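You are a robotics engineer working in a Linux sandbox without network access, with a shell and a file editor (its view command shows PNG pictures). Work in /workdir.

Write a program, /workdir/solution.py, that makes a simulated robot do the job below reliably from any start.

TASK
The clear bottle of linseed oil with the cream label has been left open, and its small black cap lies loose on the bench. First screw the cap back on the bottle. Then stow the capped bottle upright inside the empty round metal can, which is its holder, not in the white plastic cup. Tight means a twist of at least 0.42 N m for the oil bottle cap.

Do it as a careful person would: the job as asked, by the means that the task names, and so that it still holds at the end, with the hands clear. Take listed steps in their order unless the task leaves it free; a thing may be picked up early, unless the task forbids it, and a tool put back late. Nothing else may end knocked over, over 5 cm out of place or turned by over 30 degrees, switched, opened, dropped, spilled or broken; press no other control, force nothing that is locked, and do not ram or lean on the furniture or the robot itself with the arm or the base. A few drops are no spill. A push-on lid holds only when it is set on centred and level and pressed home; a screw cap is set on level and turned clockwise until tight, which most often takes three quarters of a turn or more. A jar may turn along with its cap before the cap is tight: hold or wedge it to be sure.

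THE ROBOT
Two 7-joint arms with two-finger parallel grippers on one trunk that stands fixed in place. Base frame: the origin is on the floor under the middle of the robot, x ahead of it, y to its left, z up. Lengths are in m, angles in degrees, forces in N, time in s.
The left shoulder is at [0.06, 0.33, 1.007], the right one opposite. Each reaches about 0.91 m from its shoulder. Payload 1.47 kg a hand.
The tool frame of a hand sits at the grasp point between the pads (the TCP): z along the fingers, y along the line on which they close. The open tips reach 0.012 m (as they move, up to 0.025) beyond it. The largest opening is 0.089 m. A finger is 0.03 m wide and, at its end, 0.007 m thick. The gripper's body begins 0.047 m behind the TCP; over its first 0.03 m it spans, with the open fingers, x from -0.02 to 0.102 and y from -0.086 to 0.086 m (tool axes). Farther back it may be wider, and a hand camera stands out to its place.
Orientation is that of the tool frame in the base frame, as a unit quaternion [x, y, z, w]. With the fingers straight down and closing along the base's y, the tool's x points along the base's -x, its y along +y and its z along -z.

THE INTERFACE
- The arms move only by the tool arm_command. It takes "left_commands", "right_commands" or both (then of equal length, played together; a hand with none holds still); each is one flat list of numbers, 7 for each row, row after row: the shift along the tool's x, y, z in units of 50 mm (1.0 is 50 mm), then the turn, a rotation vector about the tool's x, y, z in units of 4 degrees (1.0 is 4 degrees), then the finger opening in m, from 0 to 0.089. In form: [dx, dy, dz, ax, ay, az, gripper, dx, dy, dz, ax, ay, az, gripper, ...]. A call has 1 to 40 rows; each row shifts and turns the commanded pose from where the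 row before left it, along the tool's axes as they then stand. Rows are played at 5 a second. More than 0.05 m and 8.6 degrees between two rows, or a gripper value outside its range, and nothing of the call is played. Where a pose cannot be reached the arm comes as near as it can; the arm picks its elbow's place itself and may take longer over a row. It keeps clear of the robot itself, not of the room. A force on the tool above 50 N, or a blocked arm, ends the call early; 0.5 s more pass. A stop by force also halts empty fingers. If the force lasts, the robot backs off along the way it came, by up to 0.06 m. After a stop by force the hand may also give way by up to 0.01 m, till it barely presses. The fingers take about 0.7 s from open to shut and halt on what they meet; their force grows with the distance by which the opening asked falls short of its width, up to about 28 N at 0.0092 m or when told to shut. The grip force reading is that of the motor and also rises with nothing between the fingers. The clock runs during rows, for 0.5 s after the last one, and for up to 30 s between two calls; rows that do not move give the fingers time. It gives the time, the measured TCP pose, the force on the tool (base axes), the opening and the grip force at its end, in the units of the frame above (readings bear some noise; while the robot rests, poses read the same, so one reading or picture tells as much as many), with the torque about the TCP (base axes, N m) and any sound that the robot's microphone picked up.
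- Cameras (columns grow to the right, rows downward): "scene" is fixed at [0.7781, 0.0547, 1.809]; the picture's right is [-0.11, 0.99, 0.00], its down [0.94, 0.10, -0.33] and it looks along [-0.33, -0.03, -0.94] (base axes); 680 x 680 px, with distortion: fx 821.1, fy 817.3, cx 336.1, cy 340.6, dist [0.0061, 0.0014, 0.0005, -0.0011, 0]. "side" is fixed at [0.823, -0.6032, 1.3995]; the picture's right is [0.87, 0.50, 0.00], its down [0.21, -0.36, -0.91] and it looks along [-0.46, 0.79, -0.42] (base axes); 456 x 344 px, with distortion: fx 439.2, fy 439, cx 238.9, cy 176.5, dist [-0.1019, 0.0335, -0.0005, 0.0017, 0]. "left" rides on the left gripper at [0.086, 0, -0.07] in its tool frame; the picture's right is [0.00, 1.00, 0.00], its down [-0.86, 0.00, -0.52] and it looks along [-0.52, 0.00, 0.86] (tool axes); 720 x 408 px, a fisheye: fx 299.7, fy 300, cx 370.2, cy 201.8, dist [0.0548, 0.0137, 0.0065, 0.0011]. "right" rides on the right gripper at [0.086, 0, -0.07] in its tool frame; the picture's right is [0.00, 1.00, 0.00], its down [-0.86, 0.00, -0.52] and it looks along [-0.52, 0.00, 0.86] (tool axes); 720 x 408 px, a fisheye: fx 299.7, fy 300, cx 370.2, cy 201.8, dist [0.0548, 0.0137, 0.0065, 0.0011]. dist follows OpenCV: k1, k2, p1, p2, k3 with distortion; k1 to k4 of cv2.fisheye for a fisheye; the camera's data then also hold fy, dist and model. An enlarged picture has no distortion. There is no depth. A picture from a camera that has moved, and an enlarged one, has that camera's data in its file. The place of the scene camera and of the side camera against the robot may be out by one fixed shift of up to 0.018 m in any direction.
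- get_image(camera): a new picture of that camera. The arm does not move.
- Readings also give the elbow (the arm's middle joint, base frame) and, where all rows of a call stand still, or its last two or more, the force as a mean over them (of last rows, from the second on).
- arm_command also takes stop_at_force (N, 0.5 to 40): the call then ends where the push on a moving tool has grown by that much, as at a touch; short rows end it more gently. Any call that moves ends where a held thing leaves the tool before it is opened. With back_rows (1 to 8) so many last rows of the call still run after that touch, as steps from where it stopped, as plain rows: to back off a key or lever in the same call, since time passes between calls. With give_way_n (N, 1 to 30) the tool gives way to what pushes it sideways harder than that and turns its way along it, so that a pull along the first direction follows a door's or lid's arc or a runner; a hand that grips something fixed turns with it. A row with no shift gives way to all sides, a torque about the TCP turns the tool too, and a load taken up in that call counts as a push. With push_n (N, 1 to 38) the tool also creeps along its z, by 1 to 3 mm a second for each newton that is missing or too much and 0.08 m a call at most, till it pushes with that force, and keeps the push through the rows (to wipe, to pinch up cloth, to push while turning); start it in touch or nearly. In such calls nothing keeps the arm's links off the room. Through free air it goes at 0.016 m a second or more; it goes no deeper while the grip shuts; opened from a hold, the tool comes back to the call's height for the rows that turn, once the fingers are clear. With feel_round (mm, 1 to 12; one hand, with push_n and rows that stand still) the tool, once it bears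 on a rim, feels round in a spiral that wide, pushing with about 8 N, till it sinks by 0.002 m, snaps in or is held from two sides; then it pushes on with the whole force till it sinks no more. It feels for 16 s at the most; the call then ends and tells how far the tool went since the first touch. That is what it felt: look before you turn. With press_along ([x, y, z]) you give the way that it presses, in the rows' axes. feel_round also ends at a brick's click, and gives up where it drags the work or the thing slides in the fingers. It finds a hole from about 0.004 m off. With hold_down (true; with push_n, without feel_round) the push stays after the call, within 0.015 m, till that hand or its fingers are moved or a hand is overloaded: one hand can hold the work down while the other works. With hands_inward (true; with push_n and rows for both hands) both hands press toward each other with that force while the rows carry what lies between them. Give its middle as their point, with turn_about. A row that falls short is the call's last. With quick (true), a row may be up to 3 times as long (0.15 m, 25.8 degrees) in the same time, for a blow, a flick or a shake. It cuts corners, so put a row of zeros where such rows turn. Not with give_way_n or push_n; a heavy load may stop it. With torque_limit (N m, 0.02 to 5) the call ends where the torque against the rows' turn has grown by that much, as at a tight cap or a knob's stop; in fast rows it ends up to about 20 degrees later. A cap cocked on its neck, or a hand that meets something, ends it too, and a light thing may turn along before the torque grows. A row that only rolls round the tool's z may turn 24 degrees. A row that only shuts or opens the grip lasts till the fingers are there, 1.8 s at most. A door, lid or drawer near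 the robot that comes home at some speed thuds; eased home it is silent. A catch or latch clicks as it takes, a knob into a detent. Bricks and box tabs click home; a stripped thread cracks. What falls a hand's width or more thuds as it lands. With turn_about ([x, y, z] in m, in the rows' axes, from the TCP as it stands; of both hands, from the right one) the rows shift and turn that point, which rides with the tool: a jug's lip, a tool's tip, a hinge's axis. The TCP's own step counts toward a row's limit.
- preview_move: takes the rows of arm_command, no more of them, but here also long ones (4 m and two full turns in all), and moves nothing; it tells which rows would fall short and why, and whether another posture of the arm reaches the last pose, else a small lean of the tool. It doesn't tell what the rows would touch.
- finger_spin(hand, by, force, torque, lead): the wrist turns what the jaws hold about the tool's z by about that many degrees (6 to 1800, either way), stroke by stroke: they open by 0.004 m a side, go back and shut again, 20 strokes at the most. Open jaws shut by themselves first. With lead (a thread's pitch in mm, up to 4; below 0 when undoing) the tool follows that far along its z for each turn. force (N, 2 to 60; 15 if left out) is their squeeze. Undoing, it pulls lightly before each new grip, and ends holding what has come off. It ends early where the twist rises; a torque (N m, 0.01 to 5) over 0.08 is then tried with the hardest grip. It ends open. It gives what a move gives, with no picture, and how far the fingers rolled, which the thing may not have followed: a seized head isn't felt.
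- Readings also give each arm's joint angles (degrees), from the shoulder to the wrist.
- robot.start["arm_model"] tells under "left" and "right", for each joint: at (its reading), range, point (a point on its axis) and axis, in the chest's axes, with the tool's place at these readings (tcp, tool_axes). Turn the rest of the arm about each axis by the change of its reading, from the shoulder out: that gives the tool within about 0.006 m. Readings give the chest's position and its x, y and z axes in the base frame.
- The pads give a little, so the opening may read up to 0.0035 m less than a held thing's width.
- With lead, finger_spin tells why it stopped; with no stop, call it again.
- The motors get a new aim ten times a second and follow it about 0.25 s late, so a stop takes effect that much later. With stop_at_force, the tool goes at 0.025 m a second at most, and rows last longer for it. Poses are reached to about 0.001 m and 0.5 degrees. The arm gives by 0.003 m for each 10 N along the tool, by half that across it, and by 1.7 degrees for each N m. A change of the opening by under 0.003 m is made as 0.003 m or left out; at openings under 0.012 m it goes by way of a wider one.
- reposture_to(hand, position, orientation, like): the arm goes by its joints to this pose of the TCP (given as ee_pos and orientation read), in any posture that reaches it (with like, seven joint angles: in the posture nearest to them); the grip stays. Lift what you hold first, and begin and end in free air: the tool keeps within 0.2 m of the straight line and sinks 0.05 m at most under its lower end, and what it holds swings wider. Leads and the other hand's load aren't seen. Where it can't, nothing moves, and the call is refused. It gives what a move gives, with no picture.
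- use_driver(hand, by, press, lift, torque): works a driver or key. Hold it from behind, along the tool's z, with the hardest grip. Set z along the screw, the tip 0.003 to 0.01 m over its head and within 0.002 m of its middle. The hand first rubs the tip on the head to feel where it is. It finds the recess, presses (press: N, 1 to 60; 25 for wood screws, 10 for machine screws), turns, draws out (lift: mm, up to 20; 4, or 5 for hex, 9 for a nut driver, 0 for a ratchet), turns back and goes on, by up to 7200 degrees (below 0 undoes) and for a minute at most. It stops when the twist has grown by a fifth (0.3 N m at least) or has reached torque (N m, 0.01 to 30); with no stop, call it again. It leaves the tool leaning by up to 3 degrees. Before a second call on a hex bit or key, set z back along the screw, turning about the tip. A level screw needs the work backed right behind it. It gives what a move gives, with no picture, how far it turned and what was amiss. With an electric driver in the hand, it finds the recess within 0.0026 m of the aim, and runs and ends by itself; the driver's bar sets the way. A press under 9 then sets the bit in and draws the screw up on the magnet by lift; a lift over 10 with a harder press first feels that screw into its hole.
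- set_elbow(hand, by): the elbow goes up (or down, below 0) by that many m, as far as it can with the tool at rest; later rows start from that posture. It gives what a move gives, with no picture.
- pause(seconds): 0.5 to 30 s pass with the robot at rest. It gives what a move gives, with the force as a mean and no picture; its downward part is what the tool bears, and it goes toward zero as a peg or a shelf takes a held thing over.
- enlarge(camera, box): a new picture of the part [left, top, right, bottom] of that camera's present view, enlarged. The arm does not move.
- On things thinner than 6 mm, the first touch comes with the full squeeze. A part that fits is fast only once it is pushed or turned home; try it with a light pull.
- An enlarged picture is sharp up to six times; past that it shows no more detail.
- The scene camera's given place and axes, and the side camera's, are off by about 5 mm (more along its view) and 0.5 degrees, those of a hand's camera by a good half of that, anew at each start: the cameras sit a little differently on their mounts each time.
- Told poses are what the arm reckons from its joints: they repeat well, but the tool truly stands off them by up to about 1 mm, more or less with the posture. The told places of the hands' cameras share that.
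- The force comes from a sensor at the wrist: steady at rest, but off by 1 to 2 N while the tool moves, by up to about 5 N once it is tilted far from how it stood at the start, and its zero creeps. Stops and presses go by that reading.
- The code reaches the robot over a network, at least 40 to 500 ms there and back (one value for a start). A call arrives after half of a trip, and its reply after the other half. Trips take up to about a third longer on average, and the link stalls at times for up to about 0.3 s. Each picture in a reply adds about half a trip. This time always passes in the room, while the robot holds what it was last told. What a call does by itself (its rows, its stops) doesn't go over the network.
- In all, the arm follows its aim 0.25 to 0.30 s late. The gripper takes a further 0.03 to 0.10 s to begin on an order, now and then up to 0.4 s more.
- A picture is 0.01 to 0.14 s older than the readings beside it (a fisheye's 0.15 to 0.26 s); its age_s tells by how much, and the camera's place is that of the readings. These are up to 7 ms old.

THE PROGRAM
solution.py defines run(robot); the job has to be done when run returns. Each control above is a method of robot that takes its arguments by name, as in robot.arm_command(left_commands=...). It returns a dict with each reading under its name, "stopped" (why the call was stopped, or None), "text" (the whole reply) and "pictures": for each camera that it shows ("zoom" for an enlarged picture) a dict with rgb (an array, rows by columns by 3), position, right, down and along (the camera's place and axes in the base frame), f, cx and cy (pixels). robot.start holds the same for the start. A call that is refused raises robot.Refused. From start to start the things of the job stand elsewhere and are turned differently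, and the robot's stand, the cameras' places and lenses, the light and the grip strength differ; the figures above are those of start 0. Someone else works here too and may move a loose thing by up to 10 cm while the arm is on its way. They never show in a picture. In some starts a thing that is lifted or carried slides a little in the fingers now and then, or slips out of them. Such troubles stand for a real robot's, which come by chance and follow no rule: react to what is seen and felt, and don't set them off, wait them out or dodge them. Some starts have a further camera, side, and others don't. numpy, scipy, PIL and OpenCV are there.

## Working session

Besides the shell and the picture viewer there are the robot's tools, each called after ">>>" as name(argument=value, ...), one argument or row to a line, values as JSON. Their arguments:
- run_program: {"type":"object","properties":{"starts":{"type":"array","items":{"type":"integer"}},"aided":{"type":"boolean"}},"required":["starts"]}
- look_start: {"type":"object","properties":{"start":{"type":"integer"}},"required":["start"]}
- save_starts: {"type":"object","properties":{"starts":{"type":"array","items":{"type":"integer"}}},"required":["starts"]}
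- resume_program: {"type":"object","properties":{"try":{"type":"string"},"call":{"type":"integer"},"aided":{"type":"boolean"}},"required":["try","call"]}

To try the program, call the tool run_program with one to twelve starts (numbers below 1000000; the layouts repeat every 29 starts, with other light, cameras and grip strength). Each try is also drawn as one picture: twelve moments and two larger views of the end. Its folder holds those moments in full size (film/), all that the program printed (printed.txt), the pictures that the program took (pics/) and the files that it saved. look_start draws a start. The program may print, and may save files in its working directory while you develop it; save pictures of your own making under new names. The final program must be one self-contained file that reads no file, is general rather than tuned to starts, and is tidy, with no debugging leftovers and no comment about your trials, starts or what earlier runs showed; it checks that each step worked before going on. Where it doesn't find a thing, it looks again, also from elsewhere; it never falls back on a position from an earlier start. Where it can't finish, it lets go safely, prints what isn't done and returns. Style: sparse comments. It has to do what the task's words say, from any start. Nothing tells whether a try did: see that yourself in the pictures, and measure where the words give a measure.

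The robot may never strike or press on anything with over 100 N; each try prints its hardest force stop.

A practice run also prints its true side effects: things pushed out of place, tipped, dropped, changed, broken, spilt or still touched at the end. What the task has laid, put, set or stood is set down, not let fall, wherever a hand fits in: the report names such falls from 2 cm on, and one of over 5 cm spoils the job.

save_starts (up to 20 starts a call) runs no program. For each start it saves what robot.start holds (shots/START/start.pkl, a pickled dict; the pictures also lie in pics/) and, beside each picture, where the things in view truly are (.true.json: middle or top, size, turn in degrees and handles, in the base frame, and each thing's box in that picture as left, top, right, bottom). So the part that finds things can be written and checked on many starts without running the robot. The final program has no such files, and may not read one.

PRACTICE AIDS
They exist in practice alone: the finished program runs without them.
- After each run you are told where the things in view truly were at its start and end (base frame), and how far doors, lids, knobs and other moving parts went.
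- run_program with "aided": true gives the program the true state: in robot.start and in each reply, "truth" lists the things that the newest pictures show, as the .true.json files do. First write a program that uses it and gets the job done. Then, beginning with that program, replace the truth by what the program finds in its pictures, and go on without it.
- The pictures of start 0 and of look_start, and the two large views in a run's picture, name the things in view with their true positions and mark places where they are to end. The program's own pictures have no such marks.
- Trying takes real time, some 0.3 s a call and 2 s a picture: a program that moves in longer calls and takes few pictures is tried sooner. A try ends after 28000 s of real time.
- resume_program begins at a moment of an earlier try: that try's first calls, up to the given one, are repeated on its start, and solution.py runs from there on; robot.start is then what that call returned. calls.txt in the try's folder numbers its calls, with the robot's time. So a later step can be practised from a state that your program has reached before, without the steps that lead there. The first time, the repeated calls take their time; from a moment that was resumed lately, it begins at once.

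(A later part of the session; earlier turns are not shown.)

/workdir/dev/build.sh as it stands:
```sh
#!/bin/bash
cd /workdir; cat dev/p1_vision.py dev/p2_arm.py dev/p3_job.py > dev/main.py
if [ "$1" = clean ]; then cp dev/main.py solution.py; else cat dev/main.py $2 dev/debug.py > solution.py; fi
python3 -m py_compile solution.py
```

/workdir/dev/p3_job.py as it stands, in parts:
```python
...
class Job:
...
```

```bash
cd /workdir; cp dev/p1_vision.py dev/p1_vision_v3.py; cp dev/p2_arm.py dev/p2_arm_v3.py; cp dev/p3_job.py dev/p3_job_v3.py
cat > dev/x8.py <<'EOF'


def run(robot):
    j = Job(robot)
    j.run()
EOF
dev/build.sh dbg
```

```text
(no output)
```

>>> run_program(
  starts=[97,117,119,13,134,99,212,240,246,249,121,237],
  aided=true,
)

```text
start 97: the program ran to its end; ended at 216 s after 137 calls; force stops 0; side effects: none; picture: runs/038_start97/film.png
truly, at the start (base frame, m): linseed oil bottle middle [0.717, 0.189, 0.964], turned -54.0 degrees; quench can middle [0.582, -0.247, 0.925], turned -46.0 degrees; vice screw bar middle [0.358, 0.67, 0.926], turned to 0.0 degrees (shut 0.0, open 200.0); vice jaw middle [0.433, 0.67, 0.95], slid to -0.0 (shut 0.0, open 0.08); mixing cup middle [0.63, 0.0, 0.918], turned 180.0 degrees
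truly, at the end (base frame, m): linseed oil bottle middle [0.581, -0.245, 0.968], turned -149.0 degrees; quench can middle [0.582, -0.247, 0.925], turned -46.0 degrees; oil bottle cap middle [0.581, -0.245, 1.048], turned -124.0 degrees; cordless drill middle [0.722, -0.446, 0.991], turned -120.0 degrees; vice jaw middle [0.433, 0.67, 0.95], slid to -0.0 (shut 0.0, open 0.08); vice screw bar middle [0.358, 0.67, 0.926], turned to 0.0 degrees (shut 0.0, open 200.0)
truly, parts that move: vice screw bar turns from 0 (shut) to 200 (open) degrees: 0 at the start, 0 to 0 on the way, 0 at the end; vice jaw slides from 0 (shut) to 80 (open) mm: -0 at the start, -0 to -0 on the way, -0 at the end; left side bench drawer slides from 0 (shut) to 385 (open) mm: 0 at the start, 0 to 0 on the way, 0 at the end
Done: the cap is tight and the bottle stands in the can.

start 117: the program ran to its end; ended at 244 s after 134 calls; force stops 0; side effects: none; picture: runs/038_start117/film.png
truly, at the start (base frame, m): linseed oil bottle middle [0.793, 0.023, 0.964], turned -132.0 degrees; quench can middle [0.561, -0.036, 0.925], turned -119.0 degrees; oil bottle cap middle [0.6, 0.15, 0.888], turned 180.0 degrees
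truly, at the end (base frame, m): linseed oil bottle middle [0.561, -0.036, 0.968], turned -135.0 degrees; quench can middle [0.561, -0.036, 0.925], turned -119.0 degrees; vice jaw middle [0.483, 0.57, 0.95], slid to -0.0 (shut 0.0, open 0.08); oil bottle cap middle [0.561, -0.036, 1.048], turned -166.0 degrees; vice screw bar middle [0.408, 0.57, 0.926], turned to 0.0 degrees (shut 0.0, open 200.0)
truly, parts that move: vice jaw slides from 0 (shut) to 80 (open) mm: -0 at the start, -0 to -0 on the way, -0 at the end; vice screw bar turns from 0 (shut) to 200 (open) degrees: 0 at the start, 0 to 0 on the way, 0 at the end; left side bench drawer slides from 0 (shut) to 385 (open) mm: 0 at the start, 0 to 0 on the way, 0 at the end
Done: the cap is tight and the bottle stands in the can.

start 119: the program ran to its end; ended at 178 s after 132 calls; force stops 0; side effects: none; picture: runs/038_start119/film.png
truly, at the start (base frame, m): linseed oil bottle middle [0.774, 0.171, 0.964], turned -15.0 degrees; quench can middle [0.651, -0.257, 0.925], turned -21.0 degrees; vice screw bar middle [0.358, 0.62, 0.926], turned to 0.0 degrees (shut 0.0, open 200.0); vice jaw middle [0.433, 0.62, 0.95], slid to -0.0 (shut 0.0, open 0.08); mixing cup middle [0.63, -0.05, 0.918], turned 180.0 degrees
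truly, at the end (base frame, m): linseed oil bottle middle [0.65, -0.256, 0.968], turned -68.0 degrees; quench can middle [0.651, -0.257, 0.925], turned -21.0 degrees; oil bottle cap middle [0.65, -0.256, 1.048], turned -75.0 degrees; vice jaw middle [0.433, 0.62, 0.95], slid to -0.0 (shut 0.0, open 0.08); cordless drill middle [0.722, -0.496, 0.991], turned -120.0 degrees; vice screw bar middle [0.358, 0.62, 0.926], turned to 0.0 degrees (shut 0.0, open 200.0)
truly, parts that move: vice screw bar turns from 0 (shut) to 200 (open) degrees: 0 at the start, 0 to 0 on the way, 0 at the end; vice jaw slides from 0 (shut) to 80 (open) mm: -0 at the start, -0 to -0 on the way, -0 at the end; left side bench drawer slides from 0 (shut) to 385 (open) mm: 0 at the start, 0 to 0 on the way, 0 at the end
Done: the cap is tight and the bottle stands in the can.

start 13: the program ran to its end; ended at 223 s after 133 calls; force stops 0; side effects: none; picture: runs/038_start13/film.png
truly, at the start (base frame, m): linseed oil bottle middle [0.743, 0.102, 0.964], turned 68.0 degrees; quench can middle [0.599, -0.411, 0.925], turned -15.0 degrees; oil bottle cap middle [0.6, 0.2, 0.888], turned 180.0 degrees
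truly, at the end (base frame, m): linseed oil bottle middle [0.601, -0.413, 0.968], turned 6.0 degrees; quench can middle [0.599, -0.411, 0.925], turned -15.0 degrees; oil bottle cap middle [0.601, -0.413, 1.048], turned -93.0 degrees; vice jaw middle [0.483, 0.62, 0.95], slid to -0.0 (shut 0.0, open 0.08); vice screw bar middle [0.408, 0.62, 0.926], turned to 0.0 degrees (shut 0.0, open 200.0); cordless drill middle [0.772, -0.496, 0.991], turned -120.0 degrees
truly, parts that move: vice jaw slides from 0 (shut) to 80 (open) mm: -0 at the start, -0 to -0 on the way, -0 at the end; vice screw bar turns from 0 (shut) to 200 (open) degrees: 0 at the start, 0 to 0 on the way, 0 at the end; left side bench drawer slides from 0 (shut) to 385 (open) mm: 0 at the start, 0 to 0 on the way, 0 at the end
Done: the cap is tight and the bottle stands in the can.

start 134: the program ran to its end; ended at 259 s after 181 calls; force stops 0; side effects: none; picture: runs/038_start134/film.png
truly, at the start (base frame, m): linseed oil bottle middle [0.694, 0.075, 0.964], turned -46.0 degrees; quench can middle [0.493, -0.06, 0.925], turned 78.0 degrees; oil bottle cap middle [0.55, 0.2, 0.888], turned 180.0 degrees; mixing cup middle [0.63, -0.05, 0.918], turned 180.0 degrees
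truly, at the end (base frame, m): linseed oil bottle middle [0.498, -0.062, 0.968], turned -98.0 degrees; quench can middle [0.493, -0.06, 0.925], turned 78.0 degrees; oil bottle cap middle [0.498, -0.062, 1.048], turned -83.0 degrees; vice jaw middle [0.433, 0.62, 0.95], slid to -0.0 (shut 0.0, open 0.08); cordless drill middle [0.722, -0.496, 0.991], turned -120.0 degrees; vice screw bar middle [0.358, 0.62, 0.926], turned to 0.0 degrees (shut 0.0, open 200.0)
truly, parts that move: vice jaw slides from 0 (shut) to 80 (open) mm: -0 at the start, -0 to -0 on the way, -0 at the end; vice screw bar turns from 0 (shut) to 200 (open) degrees: 0 at the start, 0 to 0 on the way, 0 at the end
Setback: stopped in row 5 (right hand): the held thing left the tool; the commanded pose is now the measured one
Setback: stopped in row 5 (right hand): the held thing left the tool; the commanded pose is now the measured one
Setback: stopped in row 5 (right hand): the held thing left the tool; the commanded pose is now the measured one
Done: the cap is tight and the bottle stands in the can.

start 99: the program ran to its end; ended at 202 s after 127 calls; force stops 0; side effects: none; picture: runs/038_start99/film.png
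truly, at the start (base frame, m): linseed oil bottle middle [0.694, 0.097, 0.964], turned -52.0 degrees; quench can middle [0.54, -0.21, 0.925], turned -136.0 degrees; oil bottle cap middle [0.55, 0.25, 0.888], turned 180.0 degrees; mixing cup middle [0.63, 0.0, 0.918], turned 180.0 degrees
truly, at the end (base frame, m): linseed oil bottle middle [0.54, -0.211, 0.968], turned 177.0 degrees; quench can middle [0.54, -0.21, 0.925], turned -136.0 degrees; oil bottle cap middle [0.54, -0.211, 1.048], turned -142.0 degrees; cordless drill middle [0.722, -0.446, 0.991], turned -120.0 degrees; vice jaw middle [0.433, 0.67, 0.95], slid to -0.0 (shut 0.0, open 0.08); vice screw bar middle [0.358, 0.67, 0.926], turned to 0.0 degrees (shut 0.0, open 200.0)
truly, parts that move: vice jaw slides from 0 (shut) to 80 (open) mm: -0 at the start, -0 to -0 on the way, -0 at the end; vice screw bar turns from 0 (shut) to 200 (open) degrees: 0 at the start, 0 to 0 on the way, 0 at the end
Done: the cap is tight and the bottle stands in the can.

start 212: the program ran to its end; ended at 241 s after 127 calls; force stops 0; side effects: none; picture: runs/038_start212/film.png
truly, at the start (base frame, m): linseed oil bottle middle [0.643, 0.055, 0.964], turned -135.0 degrees; quench can middle [0.641, -0.256, 0.925], turned -54.0 degrees; mixing cup middle [0.63, -0.05, 0.918], turned 180.0 degrees; oil bottle cap middle [0.55, 0.2, 0.888], turned 180.0 degrees
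truly, at the end (base frame, m): linseed oil bottle middle [0.643, -0.256, 0.968], turned -158.0 degrees; quench can middle [0.641, -0.256, 0.925], turned -54.0 degrees; oil bottle cap middle [0.643, -0.256, 1.048], turned -79.0 degrees; vice jaw middle [0.433, 0.62, 0.95], slid to -0.0 (shut 0.0, open 0.08); cordless drill middle [0.722, -0.496, 0.991], turned -120.0 degrees; vice screw bar middle [0.358, 0.62, 0.926], turned to 0.0 degrees (shut 0.0, open 200.0)
truly, parts that move: vice jaw slides from 0 (shut) to 80 (open) mm: -0 at the start, -0 to -0 on the way, -0 at the end; vice screw bar turns from 0 (shut) to 200 (open) degrees: 0 at the start, 0 to 0 on the way, 0 at the end
Done: the cap is tight and the bottle stands in the can.

start 240: the program ran to its end; ended at 196 s after 139 calls; force stops 0; side effects: none; picture: runs/038_start240/film.png
truly, at the start (base frame, m): linseed oil bottle middle [0.723, 0.221, 0.964], turned -62.0 degrees; quench can middle [0.571, -0.312, 0.925], turned 84.0 degrees; vice jaw middle [0.433, 0.67, 0.95], slid to -0.0 (shut 0.0, open 0.08); vice screw bar middle [0.358, 0.67, 0.926], turned to 0.0 degrees (shut 0.0, open 200.0)
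truly, at the end (base frame, m): linseed oil bottle middle [0.571, -0.311, 0.968], turned -159.0 degrees; quench can middle [0.571, -0.312, 0.925], turned 84.0 degrees; oil bottle cap middle [0.571, -0.311, 1.048], turned -113.0 degrees; cordless drill middle [0.722, -0.446, 0.991], turned -120.0 degrees; vice jaw middle [0.433, 0.67, 0.95], slid to -0.0 (shut 0.0, open 0.08); vice screw bar middle [0.358, 0.67, 0.926], turned to 0.0 degrees (shut 0.0, open 200.0)
truly, parts that move: vice jaw slides from 0 (shut) to 80 (open) mm: -0 at the start, -0 to -0 on the way, -0 at the end; vice screw bar turns from 0 (shut) to 200 (open) degrees: 0 at the start, 0 to 0 on the way, 0 at the end; left side bench drawer slides from 0 (shut) to 385 (open) mm: 0 at the start, 0 to 0 on the way, 0 at the end; right side bench drawer slides from 0 (shut) to 385 (open) mm: 0 at the start, 0 to 0 on the way, 0 at the end
Done: the cap is tight and the bottle stands in the can.

start 246: the program ran to its end; ended at 179 s after 125 calls; force stops 0; side effects: none; picture: runs/038_start246/film.png
truly, at the start (base frame, m): linseed oil bottle middle [0.602, 0.008, 0.964], turned 115.0 degrees; quench can middle [0.516, -0.316, 0.925], turned 4.0 degrees; vice jaw middle [0.433, 0.57, 0.95], slid to -0.0 (shut 0.0, open 0.08); vice screw bar middle [0.358, 0.57, 0.926], turned to 0.0 degrees (shut 0.0, open 200.0)
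truly, at the end (base frame, m): linseed oil bottle middle [0.518, -0.318, 0.968], turned 41.0 degrees; quench can middle [0.516, -0.316, 0.925], turned 4.0 degrees; oil bottle cap middle [0.518, -0.318, 1.048], turned -125.0 degrees; vice jaw middle [0.433, 0.57, 0.95], slid to -0.0 (shut 0.0, open 0.08); vice screw bar middle [0.358, 0.57, 0.926], turned to 0.0 degrees (shut 0.0, open 200.0); cordless drill middle [0.722, -0.546, 0.991], turned -120.0 degrees; mixing cup middle [0.63, -0.1, 0.918], turned -180.0 degrees
truly, parts that move: vice jaw slides from 0 (shut) to 80 (open) mm: -0 at the start, -0 to -0 on the way, -0 at the end; vice screw bar turns from 0 (shut) to 200 (open) degrees: 0 at the start, 0 to 0 on the way, 0 at the end; left side bench drawer slides from 0 (shut) to 385 (open) mm: 0 at the start, 0 to 0 on the way, 0 at the end; right side bench drawer slides from 0 (shut) to 385 (open) mm: 0 at the start, 0 to 0 on the way, 0 at the end
Done: the cap is tight and the bottle stands in the can.

start 249: the program ran to its end; ended at 182 s after 131 calls; force stops 0; side effects: none; picture: runs/038_start249/film.png
truly, at the start (base frame, m): linseed oil bottle middle [0.667, 0.095, 0.964], turned 178.0 degrees; quench can middle [0.825, -0.275, 0.925], turned -103.0 degrees; oil bottle cap middle [0.6, 0.2, 0.888], turned -180.0 degrees; mixing cup middle [0.68, -0.05, 0.918], turned -180.0 degrees
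truly, at the end (base frame, m): linseed oil bottle middle [0.826, -0.276, 0.968], turned 139.0 degrees; quench can middle [0.825, -0.275, 0.925], turned -103.0 degrees; vice jaw middle [0.483, 0.62, 0.95], slid to -0.0 (shut 0.0, open 0.08); vice screw bar middle [0.408, 0.62, 0.926], turned to 0.0 degrees (shut 0.0, open 200.0); oil bottle cap middle [0.826, -0.276, 1.048], turned -66.0 degrees; cordless drill middle [0.772, -0.496, 0.991], turned -120.0 degrees
truly, parts that move: vice jaw slides from 0 (shut) to 80 (open) mm: -0 at the start, -0 to -0 on the way, -0 at the end; vice screw bar turns from 0 (shut) to 200 (open) degrees: 0 at the start, 0 to 0 on the way, 0 at the end; left side bench drawer slides from 0 (shut) to 385 (open) mm: 0 at the start, 0 to 0 on the way, 0 at the end; right side bench drawer slides from 0 (shut) to 385 (open) mm: 0 at the start, 0 to 0 on the way, 0 at the end
Done: the cap is tight and the bottle stands in the can.

start 121: the program ran to its end; ended at 180 s after 130 calls; force stops 0; side effects: none; picture: runs/038_start121/film.png
truly, at the start (base frame, m): linseed oil bottle middle [0.677, 0.184, 0.964], turned 100.0 degrees; quench can middle [0.498, -0.286, 0.925], turned 28.0 degrees; oil bottle cap middle [0.55, 0.2, 0.888], turned 180.0 degrees; mixing cup middle [0.63, -0.05, 0.918], turned 180.0 degrees
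truly, at the end (base frame, m): linseed oil bottle middle [0.5, -0.286, 0.968], turned -16.0 degrees; quench can middle [0.498, -0.286, 0.925], turned 28.0 degrees; oil bottle cap middle [0.5, -0.286, 1.048], turned -154.0 degrees; vice jaw middle [0.433, 0.62, 0.95], slid to -0.0 (shut 0.0, open 0.08); cordless drill middle [0.722, -0.496, 0.991], turned -120.0 degrees; vice screw bar middle [0.358, 0.62, 0.926], turned to 0.0 degrees (shut 0.0, open 200.0)
truly, parts that move: vice jaw slides from 0 (shut) to 80 (open) mm: -0 at the start, -0 to -0 on the way, -0 at the end; vice screw bar turns from 0 (shut) to 200 (open) degrees: 0 at the start, 0 to 0 on the way, 0 at the end
Done: the cap is tight and the bottle stands in the can.

start 237: the program ran to its end; ended at 243 s after 146 calls; force stops 0; side effects: none; picture: runs/038_start237/film.png
truly, at the start (base frame, m): linseed oil bottle middle [0.677, 0.184, 0.964], turned 100.0 degrees; quench can middle [0.498, -0.286, 0.925], turned 28.0 degrees; vice jaw middle [0.433, 0.62, 0.95], slid to -0.0 (shut 0.0, open 0.08); vice screw bar middle [0.358, 0.62, 0.926], turned to 0.0 degrees (shut 0.0, open 200.0); mixing cup middle [0.63, -0.05, 0.918], turned 180.0 degrees
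truly, at the end (base frame, m): linseed oil bottle middle [0.497, -0.285, 0.968], turned -25.0 degrees; quench can middle [0.498, -0.286, 0.925], turned 28.0 degrees; oil bottle cap middle [0.497, -0.285, 1.048], turned -156.0 degrees; vice jaw middle [0.433, 0.62, 0.95], slid to -0.0 (shut 0.0, open 0.08); cordless drill middle [0.722, -0.496, 0.991], turned -120.0 degrees; vice screw bar middle [0.358, 0.62, 0.926], turned to 0.0 degrees (shut 0.0, open 200.0)
truly, parts that move: vice jaw slides from 0 (shut) to 80 (open) mm: -0 at the start, -0 to -0 on the way, -0 at the end; vice screw bar turns from 0 (shut) to 200 (open) degrees: 0 at the start, 0 to 0 on the way, 0 at the end
Done: the cap is tight and the bottle stands in the can.
```

```bash
cd /workdir; wc -l dev/p1_vision.py dev/p2_arm.py dev/p3_job.py; cat dev/build.sh; cat dev/p1_vision.py
```

```text
  203 dev/p1_vision.py
  338 dev/p2_arm.py
  535 dev/p3_job.py
 1076 total
#!/bin/bash
cd /workdir; cat dev/p1_vision.py dev/p2_arm.py dev/p3_job.py > dev/main.py
if [ "$1" = clean ]; then cp dev/main.py solution.py; else cat dev/main.py $2 dev/debug.py > solution.py; fi
python3 -m py_compile solution.py
"""Screw the cap on the linseed oil bottle and stand the bottle in the metal can.

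The left hand brings the open bottle to the front of the bench. The right hand holds it
there while the left hand screws the cap on, and then carries it into the can.
"""
from collections import namedtuple

import cv2
import numpy as np
from scipy import ndimage
from scipy.spatial.transform import Rotation

BENCH = 0.88
UP = np.array([0.0, 0.0, 1.0])

# An upright round outline: outer radius, upper and lower edge over the bench, inner radius
# of a ring, and the share of blue to take from red so that it stands out from the wood.
Outline = namedtuple("Outline", "radius top low inner blue")
CAP = Outline(0.017, 0.016, 0.0, 0.0, 0.82)
COLLAR = Outline(0.0168, 0.151, 0.149, 0.0138, 0.82)
CAPPED = Outline(0.017, 0.1715, 0.149, 0.0, 0.82)
CAN = Outline(0.045, 0.09, 0.09, 0.0, 1.0)
CUP = Outline(0.038, 0.075, 0.075, 0.0, 1.0)


def at(xy, height):
    return np.array([xy[0], xy[1], BENCH + height])


def apart(a, b):
    return float(np.hypot(a[0] - b[0], a[1] - b[1]))


def circle(count):
    angles = np.arange(count) * 2 * np.pi / count
    return np.stack([np.cos(angles), np.sin(angles), np.zeros(count)], 1)


def project(pic, points):
    d = np.asarray(points, float) - pic["position"]
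    x, y, z = d @ pic["right"], d @ pic["down"], d @ pic["along"]
    k = pic.get("dist")
    if pic.get("model") == "fisheye":
        r = np.hypot(x, y) + 1e-12
        t = np.arctan2(r, z)
        scale = t * np.polyval([k[3], k[2], k[1], k[0], 1], t * t) / r
        a, b = x * scale, y * scale
    else:
        z = np.maximum(z, 1e-3)
        a, b = x / z, y / z
        if k is not None:
            r2 = np.minimum(a * a + b * b, 2.0)
            gain = np.polyval([k[4], k[1], k[0], 1], r2)
            a, b = (a * gain + 2 * k[2] * a * b + k[3] * (r2 + 2 * a * a),
                    b * gain + 2 * k[3] * a * b + k[2] * (r2 + 2 * b * b))
    return np.stack([pic["cx"] + pic["f"] * a, pic["cy"] + pic.get("fy", pic["f"]) * b], -1)


def sample(pic, image, points):
    uv = np.clip(project(pic, points), -1e4, 1e4).astype(np.float32)
    return cv2.remap(image, uv[..., 0], uv[..., 1], cv2.INTER_LINEAR, borderValue=(np.nan,) * 4)


def grid(low, high, step, height):
    x, y = np.meshgrid(np.arange(low[0], high[0], step), np.arange(low[1], high[1], step), indexing="ij")
    return np.stack([x, y, np.full_like(x, BENCH + height)], -1)


def white_balance(pic):
    """The gains that take a camera's colour cast out of the grey floor between the robot and the bench."""
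    floor = sample(pic, cv2.blur(pic["rgb"].astype(np.float32), (7, 7)), grid((0.1, -0.6), (0.38, 0.6), 0.01, 0))
    floor = np.vstack([floor[floor.min(-1) > 20], np.ones(3)])
    return np.median(floor[:, :1] / floor, 0).astype(np.float32)


def warmth(pic, blue):
    """About 1 on wood and oil, about 0 on anything black, grey or white."""
    warm = cv2.GaussianBlur(pic["rgb"][..., 0] - blue * pic["rgb"][..., 2], (0, 0), 0.6)
    return warm / max(float(np.percentile(warm[::4, ::4], 85)), 15.0)


def candidates(pic, shape, low, high, count):
    """The places in a rectangle of the bench that best match an outline, as (score, xy)."""
    step, pad = 0.0015, 40
    points = grid(np.subtract(low, pad * step), np.add(high, pad * step), step, shape.top)
    warm = warmth(pic, shape.blue)
    upper = sample(pic, warm, points)
    lower = sample(pic, warm, points - UP * (shape.top - shape.low)) if shape.low < shape.top else upper
    places = points[pad:-pad, pad:-pad]
    to_camera = (pic["position"] - places).astype(np.float32)

    def shifted(plane, offset):
        i, j = pad + np.rint(offset[:2] / step).astype(int)
        return plane[i:i + places.shape[0], j:j + places.shape[1]]

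    score = np.zeros(places.shape[:2], np.float32)
    normals = circle(28)
    for n in normals:
        beyond = n * (shape.radius + 0.003)
        outside = np.where(to_camera @ n > 0, shifted(lower, beyond), shifted(upper, beyond))
        if shape.inner:
            body = shifted(upper, n * (shape.radius + shape.inner) / 2)
            contrast = 2 * (np.minimum(outside, shifted(upper, n * (shape.inner - 0.003))) - body)
        else:
            body = np.maximum(shifted(upper, n * (shape.radius - 0.003)), shifted(upper, n * (shape.radius - 0.009)))
            contrast = outside - body
        score += np.nan_to_num(np.clip(contrast / 0.4, -0.3, 1)) / len(normals)
    found = []
    for _ in range(count):
        i, j = np.unravel_index(np.argmax(score), score.shape)
        found.append((float(score[i, j]), places[i, j, :2]))
        cv2.circle(score, (int(j), int(i)), int(1.5 * shape.radius / step), -1.0, -1)
    return found


Fit = namedtuple("Fit", "xy scale share against")


def fit_outline(pic, shape, xy, span=0.004):
    """Fit an outline to the edges near xy: its place, its size against the known one, its share seen."""
    middle = at(xy, shape.top)
    pixel = np.linalg.norm(middle - pic["position"]) / pic["f"]
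    step = max(pixel / 2, shape.radius / 170)
    blur = max(pixel, shape.radius / 70)
    warm = cv2.GaussianBlur(warmth(pic, shape.blue - 0.27 * (shape.low < shape.top)), (0, 0), 0.7 * blur / pixel)
    normals = circle(72)
    sides = np.ones(len(normals))
    if shape.inner:
        normals, sides = np.vstack([normals, normals]), np.r_[sides, -sides]
    radii = np.where(sides > 0, shape.radius, shape.inner)
    drop = (sides * (normals @ (pic["position"] - middle) - radii) > 0) * (shape.top - shape.low)
    half = int((1.5 * span + 0.1 * shape.radius + 4 * blur) / step)
    offsets = np.arange(-half, half + 1) * step
    points = middle + normals[:, None] * (radii[:, None] + offsets)[..., None] - (drop[:, None] * UP)[:, None]
    profiles = sample(pic, warm, points)
    slope = ndimage.gaussian_filter1d(profiles, 0.7 * blur / step, axis=1, order=1)
    edges = np.nan_to_num(slope * sides[:, None] * 3 * blur / step).clip(0)

    rows = np.arange(len(normals))
    model = np.c_[normals[:, :2], radii]
    shifts = np.arange(-span, span + 1e-9, max(blur, span / 14))
    trials = np.stack(np.meshgrid(shifts, shifts, np.arange(-0.09, 0.091, 0.015)), -1).reshape(-1, 3)
    votes = np.tanh(edges / 0.25)[rows, half + np.rint(trials @ model.T / step).astype(int)]
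    best = trials[np.argmax(votes.sum(1))]
    window = np.arange(-int(2.5 * blur / step), int(2.5 * blur / step) + 1)
    for _ in range(3):
        columns = (half + np.rint(model @ best / step).astype(int)[:, None] + window).clip(0, 2 * half)
        peaks = columns[rows, np.argmax(edges[rows[:, None], columns], 1)]
        good = (edges[rows, peaks] > 0.08) & (np.abs(offsets[peaks] - model @ best) < 1.5 * blur)
        if good.sum() < 10:
            return Fit(middle[:2], 1.0, 0.0, 1.0)
        best = np.linalg.lstsq(model[good], offsets[peaks][good], rcond=None)[0]
    wood = np.nan_to_num(profiles[rows[:, None], columns]).max(1) > 0.45
    return Fit(middle[:2] + best[:2], 1 + best[2], good.mean(), (wood & ~good).mean())


def place_by_size(pic, shape, fit):
    """Where the top of a fitted outline is in space, going by how large it looks."""
    return pic["position"] + (at(fit.xy, shape.top) - pic["position"]) / fit.scale


def blackness(pic, points):
    red, _, blue = np.moveaxis(sample(pic, cv2.GaussianBlur(pic["rgb"], (0, 0), 0.8), points), -1, 0)
    colour = (red - blue) / (red + 10)
    return (colour < 0.5 * np.nanmedian(colour)) & (red < 0.75 * np.nanmedian(red))


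def black_spots(pic, low, high):
    """The middles of black patches that are larger than a hole in the bench and not much larger than the cap."""
    step = 0.002
    points = grid(low, high, step, 0.0)
    count, _, stats, middles = cv2.connectedComponentsWithStats(np.uint8(ndimage.binary_opening(blackness(pic, points), iterations=2)))
    return [low + step * middles[i, ::-1] for i in range(1, count)
            if 3.8e-4 < stats[i, cv2.CC_STAT_AREA] * step ** 2 < 15e-4 and stats[i, 2:4].max() * step < 0.07]


def lying_cap(pic, near, height):
    """A cap on its side is an oblong from straight above: its place and its heading away from any oil, or None."""
    points = grid(near - 0.06, near + 0.06, 0.001, height)
    black = blackness(pic, points).astype(np.float32)
    offsets = grid((-0.025, -0.025), (0.0255, 0.0255), 0.001, 0)[..., :2]
    matches = []
    for x, y, _ in circle(120)[:60]:
        beyond = (np.abs(offsets @ [[x, -y], [y, x]]) - [CAP.top / 2, CAP.radius]).max(-1)
        body, margin = beyond < -0.0005, (beyond > 0.0005) & (beyond < 0.004)
        pattern = np.float32(body / body.sum() - margin / margin.sum())
        _, score, _, (j, i) = cv2.minMaxLoc(cv2.matchTemplate(black, pattern, cv2.TM_CCORR))
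        matches.append((score, points[i + 25, j + 25], np.array([x, y, 0])))
    score, middle, axis = max(matches, key=lambda match: match[0])
    beside = sample(pic, pic["rgb"], middle + np.outer([-1, 1], np.linspace(0.022, 0.045, 20))[..., None] * axis)
    yellow = np.nansum(beside @ [-1, 2, -1] / (beside.sum(-1) + 30), 1)
    axis *= 1 if yellow[0] > yellow[1] else -1
    print("lying", round(score, 2), axis.round(2), middle, yellow)
    return (middle[:2], np.degrees(np.arctan2(axis[1], axis[0]))) if score > 0.72 else None


def held_cap_depth(pic, tcp):
    """How far under the TCP the lower edge of the held cap is, by where its black top ends."""
    away = np.arctan2(*(tcp - pic["position"])[1::-1]) + np.linspace(-0.4, 0.4, 9)
    rim = tcp + (CAP.radius - 0.001) * np.stack([np.cos(away), np.sin(away), 0 * away], 1)
    depths = np.arange(0.026, -0.006, -0.0002)
    light = np.median(sample(pic, pic["rgb"].mean(2), rim[:, None] - depths[:, None] * UP), 0)
    return CAP.top + depths[np.argmax(light > 1.5 * light[:10].mean() + 8)]
```

```bash
cd /workdir; cat dev/p2_arm.py
```

```text
class Setback(Exception):
    """A step went wrong; the job lets go, looks at the bench afresh and goes on from there."""


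OPEN = 0.089
HIGH = 0.235
DOWN = 90.0
SLANT = 27.0
WIDTH = {"bottle": 0.0588, "cap": 0.0332}
EASY_POSTURE = [0, -30, 0, 125, 0, 40, 0]

# The open hand as balls (x, y, z, radius) in the tool frame. The last eight cover the wrist at any roll.
HAND = np.array(
    [(0, s * y, z, r) for s in (-1, 1) for y, z, r in (
        (0.05, 0.0, 0.018), (0.052, -0.03, 0.018), (0.075, -0.07, 0.015), (0.025, -0.075, 0.03), (0.015, -0.12, 0.038))]
    + [(0, 0, -0.17, 0.05), (-0.035, 0, -0.106, 0.03), (0.094, 0, -0.085, 0.022)]
    + [(0.105 * x, 0.105 * y, -0.25, 0.045) for x, y, _ in circle(8)])

# A hand camera's right, down and along as columns, in the tool frame.
HAND_CAMERA = np.array([[0, -0.86, -0.52], [1, 0, 0], [0, -0.52, 0.86]])


def attitude(yaw, pitch):
    """Tool axes as columns, for fingers that point along yaw and pitch below level, camera side up."""
    yaw, pitch = np.broadcast_arrays(np.radians(yaw), np.radians(pitch))
    x = np.stack([np.cos(yaw) * np.sin(pitch), np.sin(yaw) * np.sin(pitch), np.cos(pitch)], -1)
    z = np.stack([np.cos(yaw) * np.cos(pitch), np.sin(yaw) * np.cos(pitch), -np.sin(pitch)], -1)
    return np.stack([x, np.cross(z, x), z], -1)


def pointing(yaw, pitch):
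    return attitude(yaw, pitch)[..., 2]


def near_angle(angle, to):
    return to + (angle - to + 180) % 360 - 180


class Arm:
    def __init__(self, robot, name):
        self.robot, self.name = robot, name
        self.side = 1 if name == "left" else -1
        self.shoulder = np.add(robot.start["chest position"], robot.start["arm_model"][name]["point"][0])
        self.home = at((0.42, self.side * 0.33), 0.33)
        self.grip, self.load = OPEN, None
        self.reply = robot.start
        self.aim_as_measured()

    def read(self, what):
        return np.array(self.reply[f"{self.name}_{what}"], float)

    @property
    def position(self):
        return self.read("ee_pos")

    @property
    def height(self):
        return self.position[2] - BENCH

    @property
    def width(self):
        return float(self.read("gripper_width"))

    @property
    def joints(self):
        return self.read("joint angles")

    def bearing(self, xy):
        return np.degrees(np.arctan2(xy[1] - self.shoulder[1], xy[0] - self.shoulder[0]))

    def aim_as_measured(self):
        self.aim = self.position
        self.axes = Rotation.from_quat(self.read("orientation")).as_matrix()
        joints = self.joints
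        wound = self.bearing(self.aim) + self.side * (joints[6] + joints[4] * np.cos(np.radians(joints[5])))
        self.yaw = near_angle(np.degrees(np.arctan2(self.axes[0, 1], -self.axes[1, 1])), wound)
        self.pitch = np.degrees(np.arctan2(-self.axes[2, 2], self.axes[2, 0]))

    def stretch(self, positions, yaw, pitch):
        """Metres by which poses are too far out, and too close in for comfort."""
        z = pointing(yaw, pitch)
        wrist = positions - 0.247 * z - self.shoulder
        along, length = (wrist * z).sum(-1), np.linalg.norm(wrist, axis=-1)
        across = np.sqrt(np.maximum(length ** 2 - along ** 2, 0))
        return np.maximum(np.hypot(along, across - 0.076) - 0.635, 0), np.maximum(0.3 - length, 0)

    def drawn_in(self, position, yaw, pitch):
        """A position, or the first one within reach on the level way from it toward the shoulder."""
        way = position - np.arange(0, 0.3, 0.005)[:, None] * pointing(self.bearing(position), 0)
        return way[np.argmin(self.stretch(way, yaw, pitch)[0])]

    def play(self, rows, **options):
        """Play rows; tells why they were stopped, or None."""
        for first in range(0, len(rows), 40):
            flat = [float(value) for row in rows[first:first + 40] for value in (*row, self.grip)]
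            self.reply = self.robot.arm_command(**{f"{self.name}_commands": flat}, **options)
            if self.reply["stopped"] or "push_n" in options:
                self.aim_as_measured()
            if self.reply["stopped"]:
                return self.reply["stopped"]
        return None

    def head_for(self, position, yaw=None, pitch=None, step=0.04, **options):
        yaw = self.yaw if yaw is None else yaw
        pitch = self.pitch if pitch is None else pitch
        turn = np.hypot(yaw - self.yaw, pitch - self.pitch)
        count = int(max(np.linalg.norm(position - self.aim) / step, turn / 7)) + 1
        way = np.linspace([*self.aim, self.yaw, self.pitch], [*position, yaw, pitch], count + 1)[1:]
        rows = []
        for *point, self.yaw, self.pitch in way:
            axes = attitude(self.yaw, self.pitch)
            spin = Rotation.from_matrix(self.axes.T @ axes).as_rotvec(degrees=True)
            rows.append([*(self.axes.T @ (point - self.aim) / 0.05), *(spin / 4)])
            self.aim, self.axes = np.array(point), axes
        return self.play(rows, **options)

    def move(self, position, yaw=None, pitch=None, step=0.04, **options):
        stopped = self.head_for(position, yaw, pitch, step, **options)
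        if not stopped and np.linalg.norm(self.position - position) > 0.004:
            self.rest()
            self.aim_as_measured()
            stopped = self.head_for(position, yaw, pitch, step, **options)
        if stopped or np.linalg.norm(self.position - position) > 0.006:
            self.aim_as_measured()
            raise Setback(stopped or f"the {self.name} hand fell short of its aim")

    def lower(self, height, step, force):
        """Go straight down; tells whether something was touched before that height."""
        return bool(self.head_for(at(self.aim, height), step=step, stop_at_force=force))

    def rest(self):
        self.reply = self.robot.pause(seconds=0.5)

    def set_grip(self, width):
        self.grip = width
        self.play([[0] * 6] * 2)

    def clasp(self, name):
        """Ease the fingers on to a thing, then squeeze."""
        self.load = name
        self.set_grip(WIDTH[name] + 0.006)
        self.set_grip(0.0)
        self.check_grip()

    def holds(self):
        return self.load is not None and abs(self.width - WIDTH[self.load]) < 0.0035

    def check_grip(self):
        if not self.holds():
            raise Setback(f"the {self.load} is not held as it should be")

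    def let_go(self):
        if self.load:
            self.set_grip(OPEN if self.load == "bottle" or not self.holds() else self.width + 0.018)
            self.load = None

    def withdraw(self):
        """Open the fingers and take them up and away from what they were round."""
        self.let_go()
        if self.height < HIGH - 0.01:
            if self.pitch < 70:
                self.move(self.aim - 0.05 * pointing(self.yaw, self.pitch), step=0.015)
            pitch = np.clip(self.pitch, SLANT, DOWN)
            self.move(self.drawn_in(at(self.aim, max(self.height, HIGH)), self.yaw, pitch), pitch=pitch, step=0.025)

    def astray(self):
        turn = Rotation.from_quat(self.read("orientation")).inv() * Rotation.from_matrix(self.axes)
        return np.linalg.norm(self.position - self.aim) > 0.006 or turn.magnitude() > 0.03

    def travel(self, position, yaw, pitch):
        """Take the empty hand to a pose by a way above everything on the bench."""
        self.withdraw()
        if pitch > 70 and abs(self.joints[4]) > 80:
            self.park()
        above = self.drawn_in(at(position, max(position[2] - BENCH, HIGH)), yaw, pitch)
        if self.head_for(above, yaw, pitch) or self.astray():
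            self.aim_as_measured()
            self.park()
            self.move(above, yaw, pitch)
        if position[2] < above[2] - 0.001:
            self.move(position, step=0.025)

    def from_home(self):
        return np.linalg.norm(self.position - self.home)

    def park(self):
        """Go out of the way, and undo any twist that the arm has worked itself into."""
        pitch = 45.0
        self.withdraw()
        self.grip = OPEN
        if self.from_home() > 0.01:
            self.head_for(self.home, pitch=max(self.pitch, pitch))
        if abs(self.yaw) + abs(self.pitch - pitch) > 3:
            self.head_for(self.home, 0.0, pitch)
        if self.astray() or np.abs(self.joints - EASY_POSTURE).max() > 60:
            self.untwist([self.home + [x, 0, z] for x in (0, 0.05, 0.1) for z in (0, -0.04)], attitude(0, pitch))
        if self.from_home() > 0.02:
            self.move(self.home)

    def untwist(self, positions, axes):
        for position in positions:
            try:
                self.robot.reposture_to(hand=self.name, position=position.tolist(), like=EASY_POSTURE,
                                        orientation=Rotation.from_matrix(axes).as_quat().tolist())
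                break
            except self.robot.Refused:
                continue
        self.rest()
        self.aim_as_measured()


# Radius and height of each thing as an obstacle.
BULK = {"bottle": (0.03, 0.172), "cap": (0.019, 0.034), "can": (0.045, 0.09), "cup": (0.038, 0.075)}


class Bench:
    """What the cameras tell about the bench and the things on it."""

    LOW, FAR, CELL = np.array([0.3, -0.8]), np.array([1.05, 0.7]), 0.004

    def __init__(self, robot):
        self.robot = robot
        self.shape = {"bottle": COLLAR, "cap": CAP, "can": CAN, "cup": CUP}
        self.place = {}
        self.mount = {camera: np.zeros(3) for camera in ("scene", "left", "right")}
        self.gains = {camera: white_balance(robot.start["pictures"][camera]) for camera in self.mount}
        self.edge = self.free = None

    @staticmethod
    def camera_axes(pic):
        return np.stack([pic["right"], pic["down"], pic["along"]], 1)

    def corrected(self, pic, camera):
        return dict(pic, camera=camera, rgb=pic["rgb"] * self.gains[camera],
                    position=pic["position"] + self.camera_axes(pic) @ self.mount[camera])

    def look(self, camera):
        return self.corrected(self.robot.get_image(camera=camera)["pictures"][camera], camera)

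    def enlarge(self, pic, point, radius):
        uv = project(pic, point + radius * circle(12))
        size = np.array(pic["rgb"].shape[1::-1])
        half = np.clip(np.ptp(uv, axis=0).max() / 2, 45, size.min() / 2 - 1)
        middle = np.clip(uv.mean(0), half, size - half)
        reply = self.robot.enlarge(camera=pic["camera"], box=[int(v) for v in (*(middle - half), *(middle + half))])
        return self.corrected(reply["pictures"]["zoom"], pic["camera"])

    def find(self, pic, shape, near=None, radius=0.13):
        """The fit of an outline near a place, or anywhere on the bench; None where it is not seen."""
        low, high = (self.LOW, self.FAR) if near is None else (near[:2] - radius, near[:2] + radius)
        for score, xy in candidates(pic, shape, low, high, 6 if near is None else 3):
            if score < (0.17 if shape.inner else 0.4):
                break
            view = pic
            distance = np.linalg.norm(at(xy, shape.top) - pic["position"])
            if shape.radius * pic["f"] / distance < (60 if shape.inner else 28):
                view = self.enlarge(pic, at(xy, shape.top), shape.radius + 0.025)
                xy = candidates(view, shape, xy - 0.012, xy + 0.012, 1)[0][1]
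            fit = fit_outline(view, shape, xy)
            if abs(fit.scale - 1.01) < 0.04 + 0.012 / distance and fit.share > 0.42 and fit.against < 0.2 * fit.share:
                return fit
        return None

    def update(self, name, pic, near, radius):
        """Look for a thing and note its place; tells whether it is seen."""
        fit = self.find(pic, self.shape[name], near, radius)
        if fit:
            self.place[name] = fit.xy
        return fit is not None

    def align_scene_camera(self):
        """The hands' cameras know their places better than the scene camera does."""
        pictures = {camera: self.corrected(self.robot.start["pictures"][camera], camera) for camera in self.mount}
        shifts = []
        for shape in self.shape.values():
            xy = candidates(pictures["scene"], shape, self.LOW, self.FAR, 1)[0][1]
            xy = fit_outline(pictures["scene"], shape, xy).xy
            for hand in ("left", "right"):
                score, seen = candidates(pictures[hand], shape, xy - 0.035, xy + 0.035, 1)[0]
                if score > 0.7:
                    shifts.append(fit_outline(pictures[hand], shape, seen).xy - xy)
        if len(shifts) > 1:
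            self.mount["scene"] = self.camera_axes(pictures["scene"]).T @ [*np.median(shifts, 0), 0]

    def find_edge(self, pic):
        points = grid(self.LOW, self.FAR, self.CELL, 0.0)
        warm = sample(pic, warmth(pic, 0.8), points)
        rise = np.nansum(np.clip(warm[4:] - warm[:-4], -0.5, 0.8), axis=1)
        self.edge = points[2 + np.argmax(ndimage.gaussian_filter1d(rise, 1)), 0, 0]

    def map_clutter(self, pic):
        """Find how far each spot of the bench is from whatever lies about besides the known things."""
        points = grid(self.LOW, self.FAR, self.CELL, 0.0)
        rgb = sample(pic, cv2.GaussianBlur(pic["rgb"], (0, 0), 1.0), points)
        tint = -np.diff(rgb, axis=-1) / (rgb.sum(-1, keepdims=True) + 30)
        wood = np.median(tint[sample(pic, warmth(pic, 0.8), points) > 0.6], 0)
        other = np.linalg.norm(tint - wood, axis=-1) > 0.7 * np.linalg.norm(wood)
        other &= (rgb[..., 0] < 230) & (points[..., 0] > self.edge + 0.02)
        for name, xy in self.place.items():
            radius, height = BULK[name]
            for level in np.linspace(0, height, 6):
                ray = pic["position"] + (points - pic["position"]) * (1 - level / (pic["position"][2] - BENCH))
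                other &= np.linalg.norm(ray[..., :2] - xy, axis=-1) > radius + 0.012
        other = ndimage.binary_opening(other, np.ones((6, 6)))
        self.free = ndimage.distance_transform_edt(~other) * self.CELL if other.any() else np.ones(other.shape)

    def clutter_gap(self, points):
        cells = np.clip(np.rint((points[..., :2] - self.LOW) / self.CELL).astype(int), 0, np.array(self.free.shape) - 1)
        return self.free[cells[..., 0], cells[..., 1]]

    def gap(self, points, things):
        """Distance from points to the nearest of some things."""
        gap = np.ones(points.shape[:-1])
        for name, xy in things.items():
            radius, height = BULK[name]
            beside, above = np.linalg.norm(points[..., :2] - xy, axis=-1) - radius, points[..., 2] - BENCH - height
            gap = np.minimum(gap, np.hypot(beside.clip(0), above.clip(0)) + np.maximum(beside, above).clip(None, 0))
        return gap

    def others(self, *names):
        return {name: xy for name, xy in self.place.items() if name not in names}

    def footing_cost(self, points, radius, things):
        """0 where a round thing has ample room on the bench; over 1 where it has none."""
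        room = np.minimum(self.gap(points * [1, 1, 0] + BENCH * UP, things), self.clutter_gap(points))
        return (1 - (np.minimum(room, points[..., 0] - self.edge) - radius - 0.005) / 0.025).clip(0)

    def pose_cost(self, arm, positions, yaw, pitch, things):
        """0 for poses with ample room and reach; over 1 where the hand would hit something or fall short."""
        balls = positions[..., None, :] + HAND[:, :3] @ np.swapaxes(attitude(yaw, pitch), -1, -2)
        room = (self.gap(balls, things) - HAND[:, 3]).min(-1)
        over_bench = np.hypot((self.edge - balls[..., 0]).clip(0), (balls[..., 2] - BENCH).clip(0)) - HAND[:, 3]
        room = np.minimum(room, over_bench[..., -8:].min(-1))
        clutter = (0.03 + HAND[:, 3] - self.clutter_gap(balls)).clip(0).mean(-1)
        too_far, too_close = arm.stretch(positions, yaw, pitch)
        return (1 - room / 0.03).clip(0) ** 2 + 10 * clutter + 100 * too_far + 4 * too_close
```

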